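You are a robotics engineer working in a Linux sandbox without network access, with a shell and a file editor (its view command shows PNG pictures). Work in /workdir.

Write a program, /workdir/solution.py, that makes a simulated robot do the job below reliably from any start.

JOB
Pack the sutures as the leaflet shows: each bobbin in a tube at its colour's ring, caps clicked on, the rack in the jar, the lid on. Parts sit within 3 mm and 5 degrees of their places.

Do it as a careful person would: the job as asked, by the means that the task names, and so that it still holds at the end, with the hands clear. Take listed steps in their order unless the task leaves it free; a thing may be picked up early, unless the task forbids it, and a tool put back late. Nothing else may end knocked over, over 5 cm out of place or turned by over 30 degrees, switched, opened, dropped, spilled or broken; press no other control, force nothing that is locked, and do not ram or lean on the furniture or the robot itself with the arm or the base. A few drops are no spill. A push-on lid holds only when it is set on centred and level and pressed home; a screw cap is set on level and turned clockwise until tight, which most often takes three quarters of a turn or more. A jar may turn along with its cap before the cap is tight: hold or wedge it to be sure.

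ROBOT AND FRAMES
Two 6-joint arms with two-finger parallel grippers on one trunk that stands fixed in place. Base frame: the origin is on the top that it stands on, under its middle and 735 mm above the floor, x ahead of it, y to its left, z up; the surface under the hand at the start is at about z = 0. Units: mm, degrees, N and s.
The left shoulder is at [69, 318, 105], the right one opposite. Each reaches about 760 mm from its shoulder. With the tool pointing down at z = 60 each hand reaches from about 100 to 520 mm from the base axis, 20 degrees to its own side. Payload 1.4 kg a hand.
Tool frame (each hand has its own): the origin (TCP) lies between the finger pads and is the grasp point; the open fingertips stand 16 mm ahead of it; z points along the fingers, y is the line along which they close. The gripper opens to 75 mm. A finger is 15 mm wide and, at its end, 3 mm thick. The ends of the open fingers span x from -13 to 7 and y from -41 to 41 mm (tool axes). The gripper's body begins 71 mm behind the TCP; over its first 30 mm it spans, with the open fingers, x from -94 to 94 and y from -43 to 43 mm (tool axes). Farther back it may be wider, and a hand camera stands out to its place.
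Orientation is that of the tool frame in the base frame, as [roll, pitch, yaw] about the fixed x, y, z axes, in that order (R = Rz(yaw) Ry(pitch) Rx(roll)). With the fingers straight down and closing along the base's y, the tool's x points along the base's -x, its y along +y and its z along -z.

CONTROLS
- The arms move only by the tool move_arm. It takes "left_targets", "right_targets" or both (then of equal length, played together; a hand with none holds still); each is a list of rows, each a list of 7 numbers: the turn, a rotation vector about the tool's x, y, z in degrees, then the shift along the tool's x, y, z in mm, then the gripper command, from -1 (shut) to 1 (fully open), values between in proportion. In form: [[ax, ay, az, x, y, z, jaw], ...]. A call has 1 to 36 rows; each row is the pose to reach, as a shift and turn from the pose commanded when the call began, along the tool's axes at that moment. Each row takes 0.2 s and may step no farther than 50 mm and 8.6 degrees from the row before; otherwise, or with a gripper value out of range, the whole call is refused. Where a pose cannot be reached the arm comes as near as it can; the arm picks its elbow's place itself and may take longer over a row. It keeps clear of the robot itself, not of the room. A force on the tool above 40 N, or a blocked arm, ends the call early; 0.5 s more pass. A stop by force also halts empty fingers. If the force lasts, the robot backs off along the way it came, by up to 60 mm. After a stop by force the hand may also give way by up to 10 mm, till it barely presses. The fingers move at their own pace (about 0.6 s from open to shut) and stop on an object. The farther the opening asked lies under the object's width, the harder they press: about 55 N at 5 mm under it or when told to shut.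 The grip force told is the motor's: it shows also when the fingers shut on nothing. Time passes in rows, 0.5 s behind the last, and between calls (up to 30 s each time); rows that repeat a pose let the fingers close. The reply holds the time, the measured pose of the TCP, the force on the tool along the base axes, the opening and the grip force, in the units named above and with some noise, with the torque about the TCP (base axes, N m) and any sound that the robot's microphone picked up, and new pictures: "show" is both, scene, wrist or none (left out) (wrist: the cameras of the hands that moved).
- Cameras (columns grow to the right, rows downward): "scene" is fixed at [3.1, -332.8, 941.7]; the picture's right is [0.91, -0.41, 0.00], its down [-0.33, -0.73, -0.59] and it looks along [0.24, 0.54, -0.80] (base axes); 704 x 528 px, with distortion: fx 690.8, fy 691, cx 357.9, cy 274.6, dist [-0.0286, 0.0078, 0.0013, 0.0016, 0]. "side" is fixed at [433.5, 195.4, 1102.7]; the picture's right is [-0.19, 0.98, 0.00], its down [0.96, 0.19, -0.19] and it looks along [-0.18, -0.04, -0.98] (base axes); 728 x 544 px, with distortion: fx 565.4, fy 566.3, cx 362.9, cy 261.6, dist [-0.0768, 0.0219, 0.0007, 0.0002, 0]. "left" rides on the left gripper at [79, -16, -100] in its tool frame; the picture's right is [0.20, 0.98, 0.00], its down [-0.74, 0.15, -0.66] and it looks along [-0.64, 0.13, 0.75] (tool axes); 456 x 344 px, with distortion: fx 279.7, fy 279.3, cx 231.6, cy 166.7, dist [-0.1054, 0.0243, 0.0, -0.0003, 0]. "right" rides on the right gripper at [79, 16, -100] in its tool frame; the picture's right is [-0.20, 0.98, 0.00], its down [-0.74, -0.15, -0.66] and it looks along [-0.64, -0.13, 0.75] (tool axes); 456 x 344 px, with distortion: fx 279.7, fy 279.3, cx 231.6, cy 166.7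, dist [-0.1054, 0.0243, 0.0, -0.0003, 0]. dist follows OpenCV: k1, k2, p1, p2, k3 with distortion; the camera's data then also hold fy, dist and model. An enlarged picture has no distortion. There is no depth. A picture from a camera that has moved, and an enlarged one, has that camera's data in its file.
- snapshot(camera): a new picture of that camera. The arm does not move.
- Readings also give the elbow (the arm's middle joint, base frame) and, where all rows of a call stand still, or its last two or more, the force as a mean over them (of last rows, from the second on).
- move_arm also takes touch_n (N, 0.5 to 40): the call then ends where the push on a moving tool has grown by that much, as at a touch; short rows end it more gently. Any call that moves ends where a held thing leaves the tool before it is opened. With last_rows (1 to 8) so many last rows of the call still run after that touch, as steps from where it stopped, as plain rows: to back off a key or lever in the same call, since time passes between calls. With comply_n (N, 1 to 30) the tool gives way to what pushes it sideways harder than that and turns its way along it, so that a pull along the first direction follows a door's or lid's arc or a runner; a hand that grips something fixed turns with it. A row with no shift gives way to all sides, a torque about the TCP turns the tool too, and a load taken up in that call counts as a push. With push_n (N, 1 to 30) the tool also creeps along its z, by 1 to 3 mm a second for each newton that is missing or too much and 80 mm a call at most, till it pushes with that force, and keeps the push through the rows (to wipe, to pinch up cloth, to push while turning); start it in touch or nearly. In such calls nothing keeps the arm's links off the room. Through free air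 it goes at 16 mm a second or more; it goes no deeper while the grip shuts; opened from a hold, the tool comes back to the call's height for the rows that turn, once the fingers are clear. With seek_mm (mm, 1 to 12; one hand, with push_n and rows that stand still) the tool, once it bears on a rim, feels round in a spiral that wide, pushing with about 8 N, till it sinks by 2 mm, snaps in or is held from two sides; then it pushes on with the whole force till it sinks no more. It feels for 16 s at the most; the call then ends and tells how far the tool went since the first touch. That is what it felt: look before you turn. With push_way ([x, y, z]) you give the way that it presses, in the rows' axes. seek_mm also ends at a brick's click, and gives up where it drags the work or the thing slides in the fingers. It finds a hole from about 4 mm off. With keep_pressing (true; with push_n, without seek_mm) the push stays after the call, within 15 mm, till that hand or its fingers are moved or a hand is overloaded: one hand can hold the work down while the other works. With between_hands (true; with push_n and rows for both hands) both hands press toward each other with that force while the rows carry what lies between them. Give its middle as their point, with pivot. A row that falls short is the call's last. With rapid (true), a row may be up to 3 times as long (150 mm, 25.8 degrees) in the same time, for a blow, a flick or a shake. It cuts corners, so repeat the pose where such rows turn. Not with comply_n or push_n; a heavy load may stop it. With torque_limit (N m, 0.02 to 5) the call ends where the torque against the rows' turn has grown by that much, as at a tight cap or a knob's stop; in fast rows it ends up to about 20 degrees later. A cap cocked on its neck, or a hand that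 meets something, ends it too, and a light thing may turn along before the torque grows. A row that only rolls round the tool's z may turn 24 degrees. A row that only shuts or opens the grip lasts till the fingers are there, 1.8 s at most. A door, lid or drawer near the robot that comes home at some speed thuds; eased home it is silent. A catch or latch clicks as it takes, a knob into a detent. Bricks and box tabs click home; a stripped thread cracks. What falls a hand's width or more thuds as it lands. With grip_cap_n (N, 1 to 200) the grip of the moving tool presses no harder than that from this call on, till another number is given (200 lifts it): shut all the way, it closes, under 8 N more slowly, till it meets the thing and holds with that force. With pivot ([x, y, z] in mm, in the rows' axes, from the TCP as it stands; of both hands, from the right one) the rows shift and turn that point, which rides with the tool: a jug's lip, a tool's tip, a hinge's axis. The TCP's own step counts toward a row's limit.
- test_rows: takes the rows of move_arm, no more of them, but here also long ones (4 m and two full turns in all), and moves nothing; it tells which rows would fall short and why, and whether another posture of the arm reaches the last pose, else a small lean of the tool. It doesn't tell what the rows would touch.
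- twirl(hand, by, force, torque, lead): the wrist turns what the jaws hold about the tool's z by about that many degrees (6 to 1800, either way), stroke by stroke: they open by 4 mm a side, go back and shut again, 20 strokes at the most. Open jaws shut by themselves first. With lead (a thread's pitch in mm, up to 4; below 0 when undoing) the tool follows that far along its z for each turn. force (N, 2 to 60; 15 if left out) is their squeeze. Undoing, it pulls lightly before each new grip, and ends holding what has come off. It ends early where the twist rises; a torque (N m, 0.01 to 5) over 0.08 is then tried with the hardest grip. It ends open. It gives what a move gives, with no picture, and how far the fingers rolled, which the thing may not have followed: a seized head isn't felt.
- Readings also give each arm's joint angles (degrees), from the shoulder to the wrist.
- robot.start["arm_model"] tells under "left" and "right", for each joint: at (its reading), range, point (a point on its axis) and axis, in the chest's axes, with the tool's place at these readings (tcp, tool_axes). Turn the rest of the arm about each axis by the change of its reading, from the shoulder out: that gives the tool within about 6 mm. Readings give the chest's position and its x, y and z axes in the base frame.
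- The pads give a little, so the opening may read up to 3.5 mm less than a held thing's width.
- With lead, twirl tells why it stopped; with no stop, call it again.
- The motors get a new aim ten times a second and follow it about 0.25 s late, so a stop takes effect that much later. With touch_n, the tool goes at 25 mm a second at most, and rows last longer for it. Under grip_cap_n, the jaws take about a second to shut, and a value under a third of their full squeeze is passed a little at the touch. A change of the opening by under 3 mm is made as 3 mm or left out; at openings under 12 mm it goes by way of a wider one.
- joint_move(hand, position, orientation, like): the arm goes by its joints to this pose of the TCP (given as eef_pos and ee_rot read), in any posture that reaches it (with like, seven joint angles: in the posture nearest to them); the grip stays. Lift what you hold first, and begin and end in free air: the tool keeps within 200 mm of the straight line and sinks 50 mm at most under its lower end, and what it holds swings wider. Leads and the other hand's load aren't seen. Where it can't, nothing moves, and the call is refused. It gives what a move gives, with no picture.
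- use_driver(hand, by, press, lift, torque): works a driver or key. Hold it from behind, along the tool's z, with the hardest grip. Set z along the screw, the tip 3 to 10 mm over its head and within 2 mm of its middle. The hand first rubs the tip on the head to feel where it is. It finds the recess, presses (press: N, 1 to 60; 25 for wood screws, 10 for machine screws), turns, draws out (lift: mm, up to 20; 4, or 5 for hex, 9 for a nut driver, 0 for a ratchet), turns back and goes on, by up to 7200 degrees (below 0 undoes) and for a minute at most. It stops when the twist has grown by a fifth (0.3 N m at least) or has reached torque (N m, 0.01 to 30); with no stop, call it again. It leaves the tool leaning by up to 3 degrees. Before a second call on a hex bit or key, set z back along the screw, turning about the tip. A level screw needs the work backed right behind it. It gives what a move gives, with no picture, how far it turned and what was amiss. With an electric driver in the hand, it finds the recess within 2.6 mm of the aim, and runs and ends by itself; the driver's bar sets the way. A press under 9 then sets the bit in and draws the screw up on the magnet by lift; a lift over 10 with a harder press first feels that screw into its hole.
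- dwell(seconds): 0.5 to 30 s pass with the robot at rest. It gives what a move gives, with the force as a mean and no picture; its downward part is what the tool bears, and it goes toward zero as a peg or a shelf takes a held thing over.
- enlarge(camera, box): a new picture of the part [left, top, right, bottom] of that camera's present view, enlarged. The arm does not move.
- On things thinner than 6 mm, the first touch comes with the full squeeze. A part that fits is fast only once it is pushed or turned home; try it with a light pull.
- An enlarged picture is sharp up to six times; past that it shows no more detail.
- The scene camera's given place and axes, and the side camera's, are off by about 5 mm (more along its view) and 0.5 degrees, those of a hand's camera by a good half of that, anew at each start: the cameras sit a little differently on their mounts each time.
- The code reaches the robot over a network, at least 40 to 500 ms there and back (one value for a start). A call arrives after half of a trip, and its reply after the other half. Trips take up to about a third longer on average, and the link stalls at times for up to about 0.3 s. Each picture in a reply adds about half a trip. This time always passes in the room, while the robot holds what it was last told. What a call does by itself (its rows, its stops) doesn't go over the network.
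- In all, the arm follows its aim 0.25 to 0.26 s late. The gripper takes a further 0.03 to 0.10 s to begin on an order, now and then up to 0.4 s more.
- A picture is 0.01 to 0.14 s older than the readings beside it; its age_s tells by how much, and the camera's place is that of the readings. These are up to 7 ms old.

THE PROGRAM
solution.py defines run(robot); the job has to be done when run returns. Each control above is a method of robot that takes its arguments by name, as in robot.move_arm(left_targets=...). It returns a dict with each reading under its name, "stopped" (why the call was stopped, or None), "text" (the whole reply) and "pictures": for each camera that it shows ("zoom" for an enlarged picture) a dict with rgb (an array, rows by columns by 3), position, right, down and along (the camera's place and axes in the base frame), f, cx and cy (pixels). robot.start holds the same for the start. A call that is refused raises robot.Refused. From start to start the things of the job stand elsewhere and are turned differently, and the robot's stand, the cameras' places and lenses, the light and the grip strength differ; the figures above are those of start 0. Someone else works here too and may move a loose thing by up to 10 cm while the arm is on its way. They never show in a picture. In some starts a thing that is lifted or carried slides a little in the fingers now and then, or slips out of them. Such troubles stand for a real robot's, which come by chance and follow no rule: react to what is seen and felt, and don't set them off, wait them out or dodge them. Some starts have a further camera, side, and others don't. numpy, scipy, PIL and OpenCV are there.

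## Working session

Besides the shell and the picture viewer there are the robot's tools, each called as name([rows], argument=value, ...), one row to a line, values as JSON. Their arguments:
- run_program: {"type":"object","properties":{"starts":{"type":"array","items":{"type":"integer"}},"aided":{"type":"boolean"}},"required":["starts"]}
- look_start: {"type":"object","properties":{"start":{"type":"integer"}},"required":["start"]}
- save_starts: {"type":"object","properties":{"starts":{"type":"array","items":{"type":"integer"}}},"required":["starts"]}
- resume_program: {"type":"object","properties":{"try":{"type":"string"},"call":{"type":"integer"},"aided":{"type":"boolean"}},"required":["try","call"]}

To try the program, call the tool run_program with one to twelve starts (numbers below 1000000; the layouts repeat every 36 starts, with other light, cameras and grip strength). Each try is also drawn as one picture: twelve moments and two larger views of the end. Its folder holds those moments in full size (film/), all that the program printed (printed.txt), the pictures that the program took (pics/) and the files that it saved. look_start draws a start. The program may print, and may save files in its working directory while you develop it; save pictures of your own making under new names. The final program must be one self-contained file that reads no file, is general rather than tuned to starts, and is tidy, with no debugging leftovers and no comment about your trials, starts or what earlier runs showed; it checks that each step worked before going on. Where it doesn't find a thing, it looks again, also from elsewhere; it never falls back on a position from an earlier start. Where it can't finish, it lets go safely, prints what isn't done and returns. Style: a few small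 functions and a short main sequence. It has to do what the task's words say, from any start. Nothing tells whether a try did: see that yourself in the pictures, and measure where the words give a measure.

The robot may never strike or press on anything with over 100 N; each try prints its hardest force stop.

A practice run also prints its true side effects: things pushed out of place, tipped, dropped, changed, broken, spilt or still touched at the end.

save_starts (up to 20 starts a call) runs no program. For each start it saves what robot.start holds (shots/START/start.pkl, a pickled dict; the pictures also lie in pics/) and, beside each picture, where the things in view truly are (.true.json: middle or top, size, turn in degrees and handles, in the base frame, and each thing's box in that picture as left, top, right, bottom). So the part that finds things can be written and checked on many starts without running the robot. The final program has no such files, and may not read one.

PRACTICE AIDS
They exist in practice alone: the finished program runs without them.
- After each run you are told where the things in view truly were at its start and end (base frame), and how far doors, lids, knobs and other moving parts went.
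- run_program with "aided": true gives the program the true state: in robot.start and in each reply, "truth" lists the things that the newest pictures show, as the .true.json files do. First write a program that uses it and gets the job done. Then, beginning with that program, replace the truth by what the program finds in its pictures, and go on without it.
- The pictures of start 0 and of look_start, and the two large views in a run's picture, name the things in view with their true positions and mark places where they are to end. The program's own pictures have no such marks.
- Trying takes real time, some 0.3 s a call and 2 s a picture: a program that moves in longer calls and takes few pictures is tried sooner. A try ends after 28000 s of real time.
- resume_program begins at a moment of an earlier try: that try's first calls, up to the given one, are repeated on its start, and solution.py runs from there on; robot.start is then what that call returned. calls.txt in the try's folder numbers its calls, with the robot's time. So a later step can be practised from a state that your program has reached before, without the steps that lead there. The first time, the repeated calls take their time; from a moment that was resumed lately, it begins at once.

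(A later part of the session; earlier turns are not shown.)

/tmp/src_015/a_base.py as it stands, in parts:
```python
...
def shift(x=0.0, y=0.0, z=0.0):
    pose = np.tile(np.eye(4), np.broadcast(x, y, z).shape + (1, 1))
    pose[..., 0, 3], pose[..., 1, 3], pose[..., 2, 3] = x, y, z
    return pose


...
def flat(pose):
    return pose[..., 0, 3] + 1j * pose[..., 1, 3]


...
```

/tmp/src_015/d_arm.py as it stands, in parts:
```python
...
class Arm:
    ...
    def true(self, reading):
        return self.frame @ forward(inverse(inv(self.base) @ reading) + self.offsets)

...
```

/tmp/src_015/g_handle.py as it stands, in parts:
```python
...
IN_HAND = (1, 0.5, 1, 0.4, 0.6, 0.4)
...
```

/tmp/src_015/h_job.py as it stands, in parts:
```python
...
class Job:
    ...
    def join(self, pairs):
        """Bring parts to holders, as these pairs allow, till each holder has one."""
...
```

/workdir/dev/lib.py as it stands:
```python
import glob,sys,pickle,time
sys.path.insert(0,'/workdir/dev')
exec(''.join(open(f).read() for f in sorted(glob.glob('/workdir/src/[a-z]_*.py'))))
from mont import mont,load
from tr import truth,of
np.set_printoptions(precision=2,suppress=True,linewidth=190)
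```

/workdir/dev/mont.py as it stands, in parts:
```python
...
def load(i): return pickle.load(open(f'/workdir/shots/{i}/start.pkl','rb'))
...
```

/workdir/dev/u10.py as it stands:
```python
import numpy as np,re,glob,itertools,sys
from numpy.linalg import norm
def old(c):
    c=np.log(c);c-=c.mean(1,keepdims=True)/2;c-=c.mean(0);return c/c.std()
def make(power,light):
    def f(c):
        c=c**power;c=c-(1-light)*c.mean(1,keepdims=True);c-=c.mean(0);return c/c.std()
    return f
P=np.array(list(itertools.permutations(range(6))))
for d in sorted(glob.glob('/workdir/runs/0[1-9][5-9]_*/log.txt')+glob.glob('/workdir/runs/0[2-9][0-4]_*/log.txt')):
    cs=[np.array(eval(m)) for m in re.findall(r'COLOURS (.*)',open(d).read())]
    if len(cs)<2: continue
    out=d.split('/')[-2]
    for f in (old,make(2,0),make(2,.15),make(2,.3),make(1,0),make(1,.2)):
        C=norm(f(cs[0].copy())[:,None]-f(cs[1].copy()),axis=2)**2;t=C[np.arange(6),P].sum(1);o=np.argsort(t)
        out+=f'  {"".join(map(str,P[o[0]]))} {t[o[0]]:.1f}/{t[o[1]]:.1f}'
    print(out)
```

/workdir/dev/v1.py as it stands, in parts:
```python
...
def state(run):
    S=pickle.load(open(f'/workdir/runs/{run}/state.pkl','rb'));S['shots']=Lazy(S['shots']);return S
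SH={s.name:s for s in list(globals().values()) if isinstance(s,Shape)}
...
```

```bash
cd /workdir/dev && python u5.py 015_start0 015_start3 015_start8 015_start9 015_start10 015_start14 015_start26 015_start27 2>&1 | tail -50; grep -n "MOVE.*full rack" -A70 ../runs/015_start3/log.txt | cut -c1-210 | head -100
```

```text
start0 649 held true 2.2+0.5j err foot -2.5-0.1j top -2.4-0.4j leans -0.2-0.1j z 0.1999999999999993 0.1
start0 654 free true 3.1+0.3j err foot -4.1-0.1j top -1.8+0.1j leans 0.6+0.4j z 0.5 -0.0
start3 656 held true 1.4+1.7j err foot -1.9-0.9j top -0.4-0.9j leans 0.5+0.4j z 0.9000000000000004 0.6
start3 661 free true 2.6+2.5j err foot -3.3-1.1j top -1.5-0.5j leans 0.4+0.8j z 0.9000000000000004 0.5
start8 610 held true 1.6+2.7j err foot -0.0-0.5j top 0.5-1.0j leans 0.1-0.2j z 0.5 0.6
start8 615 held true 0.2+1.0j err foot 0.4-0.6j top 0.1-0.7j leans -0.2+0.1j z 0.5999999999999996 0.5
start8 620 free true -0.6+2.2j err foot -0.7-0.2j top -0.4-0.1j leans 0.4+0.3j z 0.5 -0.6
start9 678 held true -1.6+2.3j err foot -0.8-1.1j top 1.9-1.0j leans 1.1+0.3j z 0.3000000000000007 0.7
start9 681 held true -0.8+1.2j err foot -1.3-0.6j top 2.3-0.3j leans 1.6+0.5j z 0.5999999999999996 0.7
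start9 686 free true -0.8+1.2j err foot -1.0-1.0j top 0.5-0.8j leans 0.1+0.2j z 0.40000000000000036 0.3
start10 652 held true 1.4+1.8j err foot 1.1+0.2j top 0.9+0.1j leans -0.2-0.2j z 1.0999999999999996 0.9
start10 657 held true 1.4+1.8j err foot 0.9+0.3j top 0.5-0.0j leans -0.3-0.2j z 0.5 0.9
start10 660 held true 2.4+1.6j err foot -0.9+0.4j top -1.5+0.1j leans -0.5-0.3j z 0.9000000000000004 1.0
start10 665 free true 3.3+1.4j err foot -3.7-0.1j top -1.8-0.3j leans 0.4+0.2j z 1.7999999999999998 1.1
start14 777 held true -0.1+1.4j err foot -5.3-0.9j top -0.4+0.1j leans 1.4+1.7j z 0.7000000000000002 0.2
start14 782 held true 1.5-1.4j err foot -1.2-0.2j top -2.3+0.3j leans -0.6-0.5j z 0.3000000000000007 0.4
start14 787 free true 2.1+0.8j err foot -1.3-0.1j top 0.7-0.4j leans 0.6+0.2j z 0.20000000000000018 0.4
start26 645 held true 1.4+1.8j err foot -1.9-0.7j top -1.0-0.5j leans 0.0+0.1j z 1.8000000000000007 1.1
start26 649 held true 1.2+0.8j err foot -1.1-0.4j top -0.4-0.0j leans -0.1+0.2j z 1.6999999999999993 1.2
start26 654 free true 2.0-0.4j err foot -1.6-0.3j top -0.1-0.3j leans 0.4+0.1j z 0.7999999999999998 0.6
start27 704 held true 0.0+0.0j err foot -4.4+1.9j top -4.2+1.1j leans -0.2-0.2j z 0.0 -0.3
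start27 708 held true 2.2-1.7j err foot 1.5+0.0j top 0.9-0.3j leans 0.0+0.1j z -1.1999999999999993 -0.1
start27 711 held true -1.1+0.9j err foot 1.6+0.0j top 1.1-0.5j leans -0.0+0.0j z -0.40000000000000036 0.1
start27 716 free true -2.1+0.7j err foot -1.7-1.0j top -0.4+0.1j leans 1.1+0.5j z -0.5 -1.1
start27 751 held true 0.9+1.1j err foot -3.4+1.3j top -2.8+0.6j leans -0.0-0.2j z -0.09999999999999964 -0.2
start27 754 held true 2.1-0.7j err foot 2.5+0.3j top 1.3-0.6j leans -0.3-0.1j z -0.5999999999999996 0.0
start27 758 held true -1.1+0.9j err foot 1.4+0.3j top 1.2-0.4j leans 0.0-0.1j z -1.3000000000000007 -0.0
start27 763 free true -1.1+0.8j err foot -1.8-0.5j top -0.6-0.5j leans 1.0+0.3j z -0.20000000000000018 -1.1
start27 793 held true 1.0+0.1j err foot -3.9+1.4j top -2.9+0.5j leans -0.0-0.4j z -0.09999999999999964 0.1
start27 796 held true 2.0+0.3j err foot 1.6-0.2j top 0.6-1.1j leans -0.0+0.0j z -1.9000000000000004 -0.7
start27 799 held true -0.1+1.0j err foot 0.9-0.5j top 0.4-1.0j leans -0.2-0.1j z -0.8000000000000007 0.6
start27 804 free true -1.3+1.8j err foot -2.2-1.0j top -0.9-0.5j leans 1.1+0.3j z 0.0 -0.9
start27 834 held true 1.0+0.1j err foot 0.0+0.2j top 0.1-0.3j leans 0.1-0.0j z 0.40000000000000036 0.5
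start27 839 free true 0.8+1.1j err foot -1.6-0.9j top -0.4-0.0j leans 0.9+0.5j z -0.5 -1.1
845:[629  973.8] MOVE right full rack to jar cost 0.5 tilt 35 az 70 20 drop 0
846-[630  976.4]    r  8rows last[-60.56  -1.4   62.32   1.  ] pos[ 467.9 -158.4  174.5] F[3.3 0.3 1. ] open 74.9 gf 0.0  
847-[631  976.4]  fit jar pic631 share 0.71 at[ 475.6 -153.7    0.1] lean[-0.1  0.5] moved[ 0.2 -1.   0.4 -0.5 -0.1  0. ] TRUTH-fit[-2.5  1.2 -0.1] tilt 0
848-[632  980.5]    r 15rows last[ 79.42 365.63   0.85  -0.2 ] pos[277.9 165.1 140.7] F[2.8 4.9 1.5] open 30.4 gf 0.0  
849-[633  980.5]  fit full rack pic633 share 0.56 at[279.2 182.    1.4] lean[-0.1  0.6] moved[-0.8 -2.5  1.6 -0.6 -0.  -0.9] TRUTH-fit[-2.2 -0.6 -1.4] tilt 0
850-[634  981.7]    r  2rows last[ 1.85 -0.1   9.76 -0.2 ] pos[278.3 168.4 133.7] F[ 0.4 -0.1  1.1] open 30.4 gf 0.1  
851-[635  981.7]  fit full rack pic635 share 0.56 at[278.6 182.5   0.6] lean[-0.1  0.6] moved[ 0.3 -0.5 -0.1 -0.6 -0.1 -0.2] TRUTH-fit[-1.5 -1.1 -0.6] tilt 0
852-[636  983.2]    r  3rows last[10.27 -0.22 14.88 -0.2 ] pos[278.  166.4 112.8] F[1.9 4.7 0.8] open 30.4 gf 0.1  
853-[637  983.2]  fit full rack pic637 share 0.53 at[279.  182.9   0.7] lean[0.1 0.3] moved[-0.5 -1.4  0.4 -0.3  0.1  0.4] TRUTH-fit[-2.1 -1.2 -0.7] tilt 0
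854-[638  984.5]    r  2rows last[-0.25 -0.62 -0.04 -0.2 ] pos[278.7 166.3 113.5] F[-0.5  0.9 -0.4] open 30.4 gf 0.1  
855-[639  985.6]    r  2rows last[-0.31 -0.02 -0.38 -0.2 ] pos[279.3 167.1 114.4] F[-1.5 -1.2 -1.2] open 30.4 gf 0.0  
856-[640  985.6]  fit full rack pic640 share 0.53 at[279.6 182.3   0.4] lean[0.1 0.3] moved[-0.3 -0.6  0.  -0.3  0.1  0. ] TRUTH-fit[-2.7 -0.7 -0.4] tilt 0
857-[641  987.2]    r  1rows last[ 0.  0. -0. -1.] pos[279.1 167.4 115.3] F[-0.5  0.   0.3] open 15.2 gf 39.3 {'grip_cap_n': 45} 
858-[642  989.1] TRUTH MOVED tube rack [277.0, 181.0, 59.0] -> [275.0, 179.0, 89.0] yaw -86.0 -87.0 tilt 1
859-[642  989.1]    r  6rows last[-18.34   1.   -27.72  -1.  ] pos[278.1 165.5 145.2] F[-1.8 -3.8 -3.6] open 15.2 gf 39.2  
860-[643  989.1]  fit full rack pic643 share 0.55 at[276.7 178.6  30.4] lean[0.5 1.7] moved[-0.9 -0.1 -0.1  0.2  0.4 -0. ] TRUTH-fit[-2.2 -1.3 -0.4] tilt 1
861-[643  989.1]  fit full rack pic643 share 0.55 at[276.5 178.2  30.5] lean[0.6 1.9] moved[-0.1 -0.1  0.3  0.2 -0.2  0. ] TRUTH-fit[-2.1 -1.1 -0.4] tilt 1
862-[644  994.2] TRUTH MOVED tube rack [275.0, 179.0, 89.0] -> [249.0, -137.0, 216.0] yaw -87.0 -108.0 tilt 1
863-[644  994.2]    r 19rows last[ 184.97  -71.71 -272.97   -1.  ] pos[ 246.7 -145.3  270.4] F[ 0.1  0.4 -2.4] open 15.2 gf 39.4  
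864-[645  994.2]  fit jar pic645 share 0.70 at[ 475.6 -149.6    0.4] lean[-0.1  0.1] moved[ 0.  -0.5  0.3 -0.1 -0.1 -0. ] TRUTH-fit[-2.5 -2.5 -0.4] tilt 0
865-[646  997.7] TRUTH MOVED tube rack [249.0, -137.0, 216.0] -> [476.0, -146.0, 226.0] yaw -108.0 -137.0 tilt 1
866-[646  997.7]    r 13rows last[-119.04 -177.08   62.93   -1.  ] pos[ 470.2 -151.3  278.6] F[-1.4 -1.2 -4.6] open 15.2 gf 38.4  
867-[647  997.7]  fit full rack pic647 share 0.60 at[ 476.3 -144.5  166.8] lean[-0.1 -0.4] moved[ 0.  -0.1  0.1  0.  -0.  -0. ] TRUTH-fit[-0.1 -1.1  0.2] tilt 1
868-[648  999.4] TRUTH MOVED tube rack [476.0, -146.0, 226.0] -> [473.0, -151.0, 197.0] yaw -137.0 -137.0 tilt 1
869-[648  999.4]    r  4rows last[18.2  -4.38 22.66 -1.  ] pos[ 468.2 -158.   250.1] F[-2.  -0.7 -3.8] open 15.2 gf 38.9  
870-[649 1000.4]    r  2rows last[-0.3   0.66  0.43 -1.  ] pos[ 468.3 -158.3  250. ] F[ 0.3  0.5 -1.9] open 15.2 gf 39.6  
871-[650 1001.4]    r  2rows last[-1.05  2.53  1.38 -1.  ] pos[ 469.1 -154.8  248.3] F[-1.1 -0.1 -2.7] open 15.2 gf 39.5  
872-[651 1001.4]  fit full rack pic651 share 0.59 at[ 475.3 -149.5  136.4] lean[-0.1  0.1] moved[ 0.  -0.1 -0.1 -0.1 -0.1 -0.1] TRUTH-fit[-0.2 -0.6 -0.4] tilt 1
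873-[651 1001.4] OFF 0.13 height -1.45
874-[652 1003.5] TRUTH MOVED tube rack [473.0, -151.0, 197.0] -> [475.0, -150.0, 186.0] yaw -137.0 -137.0 tilt 1
875-[652 1003.5]    r  6rows last[ 4.46 -0.28  6.78 -1.  ] pos[ 468.8 -155.3  239.6] F[ 2.3  0.7 -0.2] open 15.2 gf 39.4  
876-[652 1003.5] ENTER -6.42 [ 2.3  0.7 -0.2]
877-[653 1010.1] TRUTH MOVED tube rack [475.0, -150.0, 186.0] -> [476.0, -150.0, 72.0] yaw -137.0 -137.0 tilt 0
878-[653 1010.1]    r 30rows last[62.87 -2.97 96.8  -1.  ] pos[ 470.4 -153.9  126. ] F[ 0.2  1.  -1.3] open 15.2 gf 39.3 {'touch_n': 10} 
879-[653 1010.1] SINK 13 13.79 [ 0.2  1.  -1.3]
880-[654 1011.2]    r  2rows last[ 2.13 -0.17  2.5  -1.  ] pos[ 470.5 -154.6  122.9] F[ 0.3  0.2 -0.2] open 15.2 gf 38.9  
881-[655 1012.3] TRUTH MOVED tube rack [476.0, -150.0, 72.0] -> [475.0, -150.0, 68.0] yaw -137.0 -137.0 tilt 0
882-[655 1012.3]    r  2rows last[ 0.44  0.12 -0.01 -1.  ] pos[ 470.  -154.8  122. ] F[ 2.1  0.  -1.5] open 15.2 gf 39.4  
883-[656 1012.3]  fit full rack pic656 share 0.55 at[ 474.8 -150.5    9.9] lean[0.5 0.4] moved[ 0.   0.2 -0.1  0.1  0.2  0.1] TRUTH-fit[-0.2  0.2 -0.9] tilt 0
884-[656 1012.3]  fit full rack pic656 share 0.55 at[ 474.8 -150.5    9.9] lean[0.5 0.4] moved[ 0.   0.2 -0.1  0.1  0.2  0.1] TRUTH-fit[-0.2  0.2 -0.9] tilt 0
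885-[657 1012.3]  fit jar pic657 share 0.55 at[ 475.4 -151.3    0.6] lean[-0.3  0.2] moved[-0.2 -0.5  0.5 -0.2 -0.3  0. ] TRUTH-fit[-1.1 -0.9 -0.6] tilt 0
886-[657 1012.3] OFF 0.36 height -0.76
887-[658 1014.5] TRUTH MOVED tube rack [475.0, -150.0, 68.0] -> [476.0, -150.0, 64.0] yaw -137.0 -137.0 tilt 0
888-[658 1014.5]    r  3rows last[ 3.94 -1.3   3.73 -1.  ] pos[ 471.3 -155.5  117.4] F[-6.2 -1.8 -4.7] open 15.2 gf 39.0 {'touch_n': 10} 
889-[658 1014.5] SINK 4.5 5.21 [-6.2 -1.8 -4.7]
890-[659 1015.8]    r  1rows last[-0.    0.   -0.   -0.45] pos[ 472.4 -155.6  118.9] F[-1.2  0.3 -0.7] open 20.1 gf 0.0  
891-[660 1017.4]    r  5rows last[-15.6    0.7  -23.25  -0.45] pos[ 474.1 -154.1  145.8] F[-0.1  0.5 -0.8] open 20.1 gf 0.1  
892-[661 1017.4]  fit full rack pic661 share 0.66 at[ 475.4 -151.2    5.9] lean[0.4 0.8] moved[-0.  -2.   0.6 -0.8 -0.3  0.1] TRUTH-fit[ 0.2  1.4 -0.9] tilt 0
893-[662 1017.4]  fit jar pic662 share 0.61 at[ 476.4 -152.5    0.5] lean[-0.5  0.3] moved[-0.2 -0.   0.2 -0.3 -0.5  0. ] TRUTH-fit[-1.9  0.2 -0.5] tilt 0
894-[662 1017.4]  fit full rack pic662 share 0.64 at[ 474.6 -151.3    6.3] lean[0.4 0.7] moved[-0.8 -3.   0.9 -0.8 -0.2  0.2] TRUTH-fit[ 0.9  1.6 -1.3] tilt 0
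895-[662 1017.4] SEATED full rack [ -1.84   1.14   0.82  -0.77   0.7  -47.69]
896-[662 1017.4] COSTS [0.04]
897-[662 1017.4] MOVE right lid to jar cost 0.04 tilt 25 az 40 20 drop 0
898-[663 1020.0]    r  7rows last[-15.33   0.6  -30.13   1.  ] pos[ 469.5 -156.2  182.4] F[-2.5 -0.8 -0.9] open 74.9 gf 0.0  
899-[664 1020.0]  fit jar pic664 share 0.71 at[ 475.1 -151.6    0. ] lean[-0.   0.3] moved[-0.1 -0.3 -0.2 -0.3 -0.  -0. ] TRUTH-fit[-1.1 -0.8 -0. ] tilt 0
900-[665 1024.3]    r 12rows last[ 17.82 179.15 126.29  -0.04] pos[435.   25.7  59.6] F[2.6 1.8 0.7] open 36.0 gf 0.0  
901-[666 1024.3]  fit lid pic666 share 0.90 at[440.6  42.2   0.1] lean[-0.1  0.1] moved[ 0.1 -0.1  0.1 -0.1 -0.1  0. ] TRUTH-fit[-1.6 -2.3 -0.1] tilt 0
902-[667 1025.6]    r  2rows last[-1.59  3.84  8.41 -0.04] pos[437.   31.9  55.4] F[-2.2 -1.5 -0.4] open 36.0 gf 0.0  
903-[668 1025.6]  fit lid pic668 share 0.90 at[440.7  41.9  -0.7] lean[-0.   0.1] moved[ 0.1  0.5 -0.7 -0.1 -0.   0. ] TRUTH-fit[-1.7 -1.9  0.7] tilt 0
904-[669 1027.0]    r  3rows last[ 7.81 -0.68 17.93 -0.04] pos[437.5  32.1  36.4] F[ 0.  -1.1  0.6] open 36.0 gf 0.0  
905-[670 1028.1]    r  2rows last[ 0.65  0.12  0.55 -0.04] pos[437.5  32.   36.4] F[ 0.9 -0.5  0.4] open 36.0 gf 0.2  
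906-[671 1029.1]    r  2rows last[ 0.64  0.14  0.56 -0.04] pos[437.4  32.   36. ] F[1.6 1.2 0.2] open 36.0 gf 0.0  
907-[672 1029.1]  fit lid pic672 share 0.83 at[440.3  42.2  -0.5] lean[-0.1  0. ] moved[ 0.5  0.3 -0.2 -0.  -0.1 -0. ] TRUTH-fit[-1.3 -2.2  0.5] tilt 0
908-[673 1030.4]    r  2rows last[ 0.63  0.61  0.29 -0.04] pos[437.2  31.3  34.8] F[ 0.9 -0.1  0. ] open 36.0 gf 0.1  
909-[674 1031.4]    r  2rows last[ 0.28  0.41  0.15 -0.04] pos[436.3  31.7  33.7] F[1.1 0.8 0.5] open 36.0 gf 0.1  
910-[675 1031.4]  fit lid pic675 share 0.85 at[440.4  42.4  -0.4] lean[-0.1  0. ] moved[ 0.1  0.1 -0.2 -0.  -0.1 -0. ] TRUTH-fit[-1.4 -2.4  0.4] tilt 0
911-[676 1032.9]    r  1rows last[ 0. -0.  0. -1.] pos[436.5  32.   33.8] F[ 0.5 -0.7 -0.6] open 21.1 gf 40.1 {'grip_cap_n': 45} 
912-[677 1034.7] TRUTH MOVED steel lid [439.0, 40.0, 19.0] -> [438.0, 39.0, 48.0] yaw -3.0 -3.0 tilt 1
913-[677 1034.7]    r  6rows last[-12.86   0.48 -30.3   -1.  ] pos[435.8  30.7  63.9] F[ 0.8  0.2 -1.8] open 21.1 gf 40.1  
914-[678 1034.7]  fit lid pic678 share 0.80 at[439.8  40.8  29.5] lean[0.3 0.3] moved[-0.6 -0.2 -0.1 -0.  -0.1  0. ] TRUTH-fit[-1.9 -1.9 -0.5] tilt 1
915-[679 1039.6] TRUTH MOVED steel lid [438.0, 39.0, 48.0] -> [325.0, -272.0, 224.0] yaw -3.0 -52.0 tilt 1
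```

```bash
cd /workdir/dev && cat > w1.py <<'EOF'
# errors of the jar's rim (preview, side view) and of the held load at the mouth, against truth
from v1 import *
for run in sys.argv[1:]:
    S=state(run);F=S['fits'];out=[]
    for f in F:
        T=S['shots'][f['id']].get('truth') or []
        n={'jar':'soaking jar','full rack':'tube rack','lid':'steel lid'}.get(f['name'])
        t=[t for t in T if t['name']==n]
        if not t or f['id']<500: continue
        t=t[0];held=tuple(f['spread'])==IN_HAND
        if f['name']=='jar':
            e=complex(*t['centre'][:2])-flat(f['pose']@shift(z=134))
            out.append(f"jar{f['id']} cam z{f['camera'][2,3]:.0f} d{abs(flat(f['camera'])-flat(f['pose'])):.0f} {e:.1f}")
        elif held and 130<f['pose'][2,3]<142:
            c=(f['pose']@shift(z=SH[f['name']].top/2));e=complex(*t['centre'][:2])-flat(c)
            out.append(f"** {f['name']}{f['id']} {e:.1f}")
    print(run);print('  '+'\n  '.join(out[:16]))
EOF
python w1.py 015_start0 015_start3 015_start8 015_start9 015_start10 015_start14 015_start26 015_start27
```

```text
015_start0
  jar616 cam z289 d154 -0.9+1.2j
  jar618 cam z213 d134 -0.7-0.5j
  jar633 cam z309 d324 -1.4-0.1j
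  ** full rack639 1.3-0.4j
  ** full rack641 1.0-0.2j
  ** full rack643 0.5+0.6j
  jar650 cam z158 d133 -1.2+0.1j
  jar655 cam z182 d128 -0.9-0.2j
  jar657 cam z237 d125 -1.4+0.8j
  jar676 cam z236 d122 -0.8-0.2j
  jar688 cam z284 d259 -2.0+1.1j
  ** lid694 -1.3-1.2j
015_start3
  jar629 cam z287 d191 -2.0+0.1j
  jar631 cam z217 d129 -2.3+0.7j
  jar645 cam z314 d326 -2.4-2.6j
  ** full rack651 -0.2-0.6j
  jar657 cam z164 d127 -0.7-1.1j
  jar662 cam z184 d125 -1.3-0.2j
  jar664 cam z242 d120 -1.0-1.2j
  jar680 cam z300 d273 -0.2-1.3j
  ** lid686 -2.3+0.4j
015_start8
  jar584 cam z268 d118 -1.0-0.0j
  jar586 cam z231 d124 -1.3-1.3j
  jar600 cam z326 d291 -2.1-2.9j
  ** full rack605 -1.9+0.0j
  jar611 cam z178 d122 -0.1-0.9j
  jar616 cam z178 d123 -0.2-1.3j
  jar621 cam z203 d120 -0.7-0.9j
  jar623 cam z241 d120 -0.5-0.7j
  jar636 cam z287 d258 -1.8+0.9j
  ** lid642 -2.0+0.0j
015_start9
  jar649 cam z288 d164 -2.7-1.5j
  jar651 cam z217 d136 -2.5-2.9j
  jar668 cam z316 d325 -2.5-2.9j
  ** full rack674 -4.1-1.1j
  ** full rack674 -2.6-0.8j
  jar679 cam z165 d134 -2.9-1.8j
  jar682 cam z164 d134 -2.7-0.6j
  jar687 cam z185 d132 -2.5-1.4j
  jar689 cam z250 d120 -2.2-1.1j
  jar699 cam z253 d120 -2.4-0.7j
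  jar709 cam z251 d119 -2.5-1.1j
  jar719 cam z252 d118 -2.4-0.8j
  jar732 cam z321 d265 -6.7-5.3j
  ** lid738 -4.0-1.4j
  jar741 cam z308 d235 -4.3-0.3j
  ** lid747 -2.9-2.3j
015_start10
  jar622 cam z254 d136 -1.3-1.5j
  jar624 cam z219 d133 -0.5-2.9j
  jar638 cam z311 d326 -0.6-5.7j
  ** full rack644 0.1-2.7j
  ** full rack646 0.2-2.5j
  jar653 cam z161 d133 -0.9-3.5j
  jar658 cam z162 d133 -1.3-2.9j
  jar661 cam z162 d133 -1.6-2.1j
  jar666 cam z184 d129 -1.2-2.2j
  jar668 cam z244 d124 -1.9-2.3j
  jar681 cam z286 d256 -1.4-3.7j
  ** lid685 -0.5-3.5j
  ** lid687 -0.5-3.5j
  ** lid691 -1.3-3.0j
015_start14
  jar698 cam z329 d397 -1.9-1.8j
  jar700 cam z140 d156 -12.4-0.4j
  jar702 cam z133 d143 -11.2-2.5j
  jar704 cam z118 d133 -0.5-2.1j
  jar707 cam z116 d140 4.8-0.3j
  jar709 cam z115 d144 8.0+1.6j
  jar711 cam z114 d149 4.8+0.9j
  jar713 cam z331 d400 -1.7-1.6j
  jar715 cam z142 d156 -9.9-1.2j
  jar717 cam z133 d143 -2.3-0.8j
  jar719 cam z113 d139 2.5+1.5j
  jar721 cam z113 d142 4.0+1.5j
  jar725 cam z115 d146 4.2+0.6j
  jar729 cam z115 d146 3.5-1.6j
  jar732 cam z147 d143 -1.9-1.4j
  jar734 cam z152 d146 0.8-1.8j
015_start26
  jar586 cam z293 d415 -0.0+1.0j
  jar588 cam z142 d151 -5.1+2.1j
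  jar590 cam z132 d135 4.9+3.1j
  jar592 cam z115 d142 6.2+3.5j
  jar595 cam z115 d145 5.8+3.1j
  jar597 cam z116 d144 5.9+2.3j
  jar600 cam z147 d141 0.3+3.9j
  jar600 cam z147 d141 -2.6+3.7j
  jar602 cam z157 d145 -2.4-0.3j
  jar602 cam z157 d145 -2.6-0.3j
  jar606 cam z138 d144 -4.0-0.5j
  jar609 cam z140 d144 -3.2-1.3j
  jar614 cam z142 d150 -10.2-2.8j
  jar616 cam z220 d122 -0.9-1.2j
  jar629 cam z313 d326 -0.1-1.7j
  ** full rack635 0.6+0.0j
015_start27
  jar652 cam z315 d305 -0.2-3.1j
  jar654 cam z185 d140 0.4-3.3j
  jar656 cam z174 d141 -0.2-3.5j
  jar658 cam z158 d140 -0.1-3.3j
  jar660 cam z159 d140 -0.0-2.9j
  jar663 cam z191 d137 2.6+0.0j
  jar665 cam z201 d141 3.5+0.7j
  jar665 cam z201 d145 -0.5+0.3j
  jar667 cam z186 d144 -0.9+0.1j
  jar669 cam z186 d144 -1.0+0.1j
  jar671 cam z186 d144 -1.1-0.0j
  jar676 cam z187 d141 -0.6-0.1j
  jar678 cam z217 d129 -0.7+0.5j
  ** full rack696 -1.0-0.3j
  ** full rack696 -1.0-0.3j
  ** full rack698 -1.0+0.3j
```

```bash
cd /workdir/dev && python u10.py; grep -h COLOURS ../runs/015_*/log.txt | cut -c1-220; python - <<'EOF'
import json,glob,collections
c=collections.Counter()
for f in glob.glob('/workdir/shots/*/pics/*scene.true.json'):
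    T=json.load(open(f))
    T=T if isinstance(T,list) else T.get('things',T)
    for t in T: c[t['name']]+=1
print(c)
EOF
```

```text
015_start0  513204 0.4/3.4  513204 0.1/1.9  513204 0.1/1.9  513204 0.2/2.1  513204 0.1/2.6  513204 0.1/2.7
015_start10  402153 0.8/3.6  402153 0.4/1.9  402153 0.5/2.0  402153 0.6/2.1  402153 0.2/2.6  402153 0.3/2.7
015_start14  024315 3.0/3.2  024315 0.3/3.0  024315 0.4/3.1  024315 0.7/3.3  024315 0.8/3.0  024315 1.0/3.0
015_start26  513204 0.8/3.7  513204 0.3/1.9  513204 0.3/1.9  513204 0.4/1.9  513204 0.2/2.8  513204 0.2/2.8
015_start27  513204 0.5/3.1  513204 0.1/2.0  513204 0.2/2.0  513204 0.2/2.1  513204 0.0/2.8  513204 0.1/2.8
015_start3  513204 0.6/3.6  513204 0.2/1.9  513204 0.3/1.9  513204 0.3/2.0  513204 0.1/2.5  513204 0.2/2.5
015_start8  240531 0.6/3.9  240531 0.0/1.6  240531 0.0/1.6  240531 0.1/1.7  240531 0.1/2.3  240531 0.1/2.4
015_start9  351042 0.8/4.0  351042 0.9/2.2  351042 0.9/2.2  351042 1.0/2.3  351042 0.5/2.7  351042 0.6/2.8
[141  429.8] COLOURS [[71.0, 92.0, 130.0], [141.0, 78.0, 77.0], [156.0, 146.0, 71.0], [68.0, 69.0, 71.0], [68.0, 111.0, 85.0], [103.0, 85.0, 69.0]]
[153  450.0] COLOURS [[92.0, 130.0, 111.0], [139.0, 91.0, 95.0], [87.0, 89.0, 95.0], [158.0, 149.0, 99.0], [119.0, 104.0, 101.0], [93.0, 111.0, 141.0]]
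[126  406.2] COLOURS [[82.0, 102.0, 146.0], [156.0, 90.0, 92.0], [169.0, 159.0, 86.0], [72.0, 73.0, 78.0], [71.0, 110.0, 88.0], [103.0, 86.0, 75.0]]
[138  428.7] COLOURS [[150.0, 92.0, 97.0], [88.0, 91.0, 99.0], [166.0, 156.0, 91.0], [123.0, 104.0, 96.0], [88.0, 115.0, 164.0], [88.0, 137.0, 113.0]]
[123  434.8] COLOURS [[101.0, 111.0, 136.0], [134.0, 90.0, 90.0], [151.0, 140.0, 80.0], [76.0, 75.0, 76.0], [77.0, 121.0, 91.0], [105.0, 82.0, 62.0]]
[135  459.0] COLOURS [[104.0, 117.0, 141.0], [97.0, 131.0, 107.0], [147.0, 94.0, 95.0], [95.0, 94.0, 97.0], [171.0, 160.0, 109.0], [130.0, 113.0, 106.0]]
[106  338.6] COLOURS [[97.0, 120.0, 164.0], [147.0, 90.0, 91.0], [163.0, 152.0, 82.0], [87.0, 87.0, 91.0], [75.0, 114.0, 88.0], [104.0, 85.0, 72.0]]
[118  359.7] COLOURS [[93.0, 137.0, 111.0], [166.0, 103.0, 106.0], [92.0, 93.0, 98.0], [170.0, 161.0, 99.0], [130.0, 110.0, 100.0], [100.0, 125.0, 168.0]]
[102  320.1] COLOURS [[98.0, 126.0, 170.0], [180.0, 103.0, 99.0], [177.0, 161.0, 84.0], [89.0, 86.0, 85.0], [89.0, 134.0, 100.0], [120.0, 95.0, 74.0]]
[114  340.9] COLOURS [[96.0, 144.0, 109.0], [172.0, 97.0, 93.0], [94.0, 91.0, 91.0], [181.0, 170.0, 89.0], [140.0, 113.0, 93.0], [104.0, 131.0, 174.0]]
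[124  378.1] COLOURS [[83.0, 99.0, 132.0], [154.0, 84.0, 80.0], [166.0, 149.0, 73.0], [83.0, 80.0, 80.0], [84.0, 127.0, 94.0], [105.0, 82.0, 67.0]]
[136  397.7] COLOURS [[107.0, 141.0, 116.0], [162.0, 99.0, 100.0], [100.0, 97.0, 100.0], [181.0, 166.0, 105.0], [137.0, 114.0, 105.0], [107.0, 124.0, 162.0]]
[124  370.1] COLOURS [[82.0, 107.0, 150.0], [151.0, 82.0, 80.0], [165.0, 151.0, 75.0], [72.0, 71.0, 72.0], [76.0, 122.0, 92.0], [109.0, 88.0, 71.0]]
[136  389.2] COLOURS [[171.0, 159.0, 109.0], [125.0, 109.0, 105.0], [94.0, 114.0, 152.0], [94.0, 131.0, 110.0], [158.0, 104.0, 109.0], [100.0, 101.0, 108.0]]
[126  368.0] COLOURS [[77.0, 90.0, 120.0], [156.0, 86.0, 84.0], [179.0, 162.0, 81.0], [80.0, 78.0, 79.0], [84.0, 129.0, 98.0], [96.0, 78.0, 65.0]]
[138  387.0] COLOURS [[95.0, 93.0, 96.0], [181.0, 170.0, 93.0], [132.0, 106.0, 90.0], [94.0, 117.0, 159.0], [96.0, 142.0, 111.0], [167.0, 96.0, 95.0]]
Counter({'suture tube': 330, 'suture bobbin': 330, 'tube rack': 55, 'soaking jar': 55, 'steel lid': 55, 'tube cap': 55})
```

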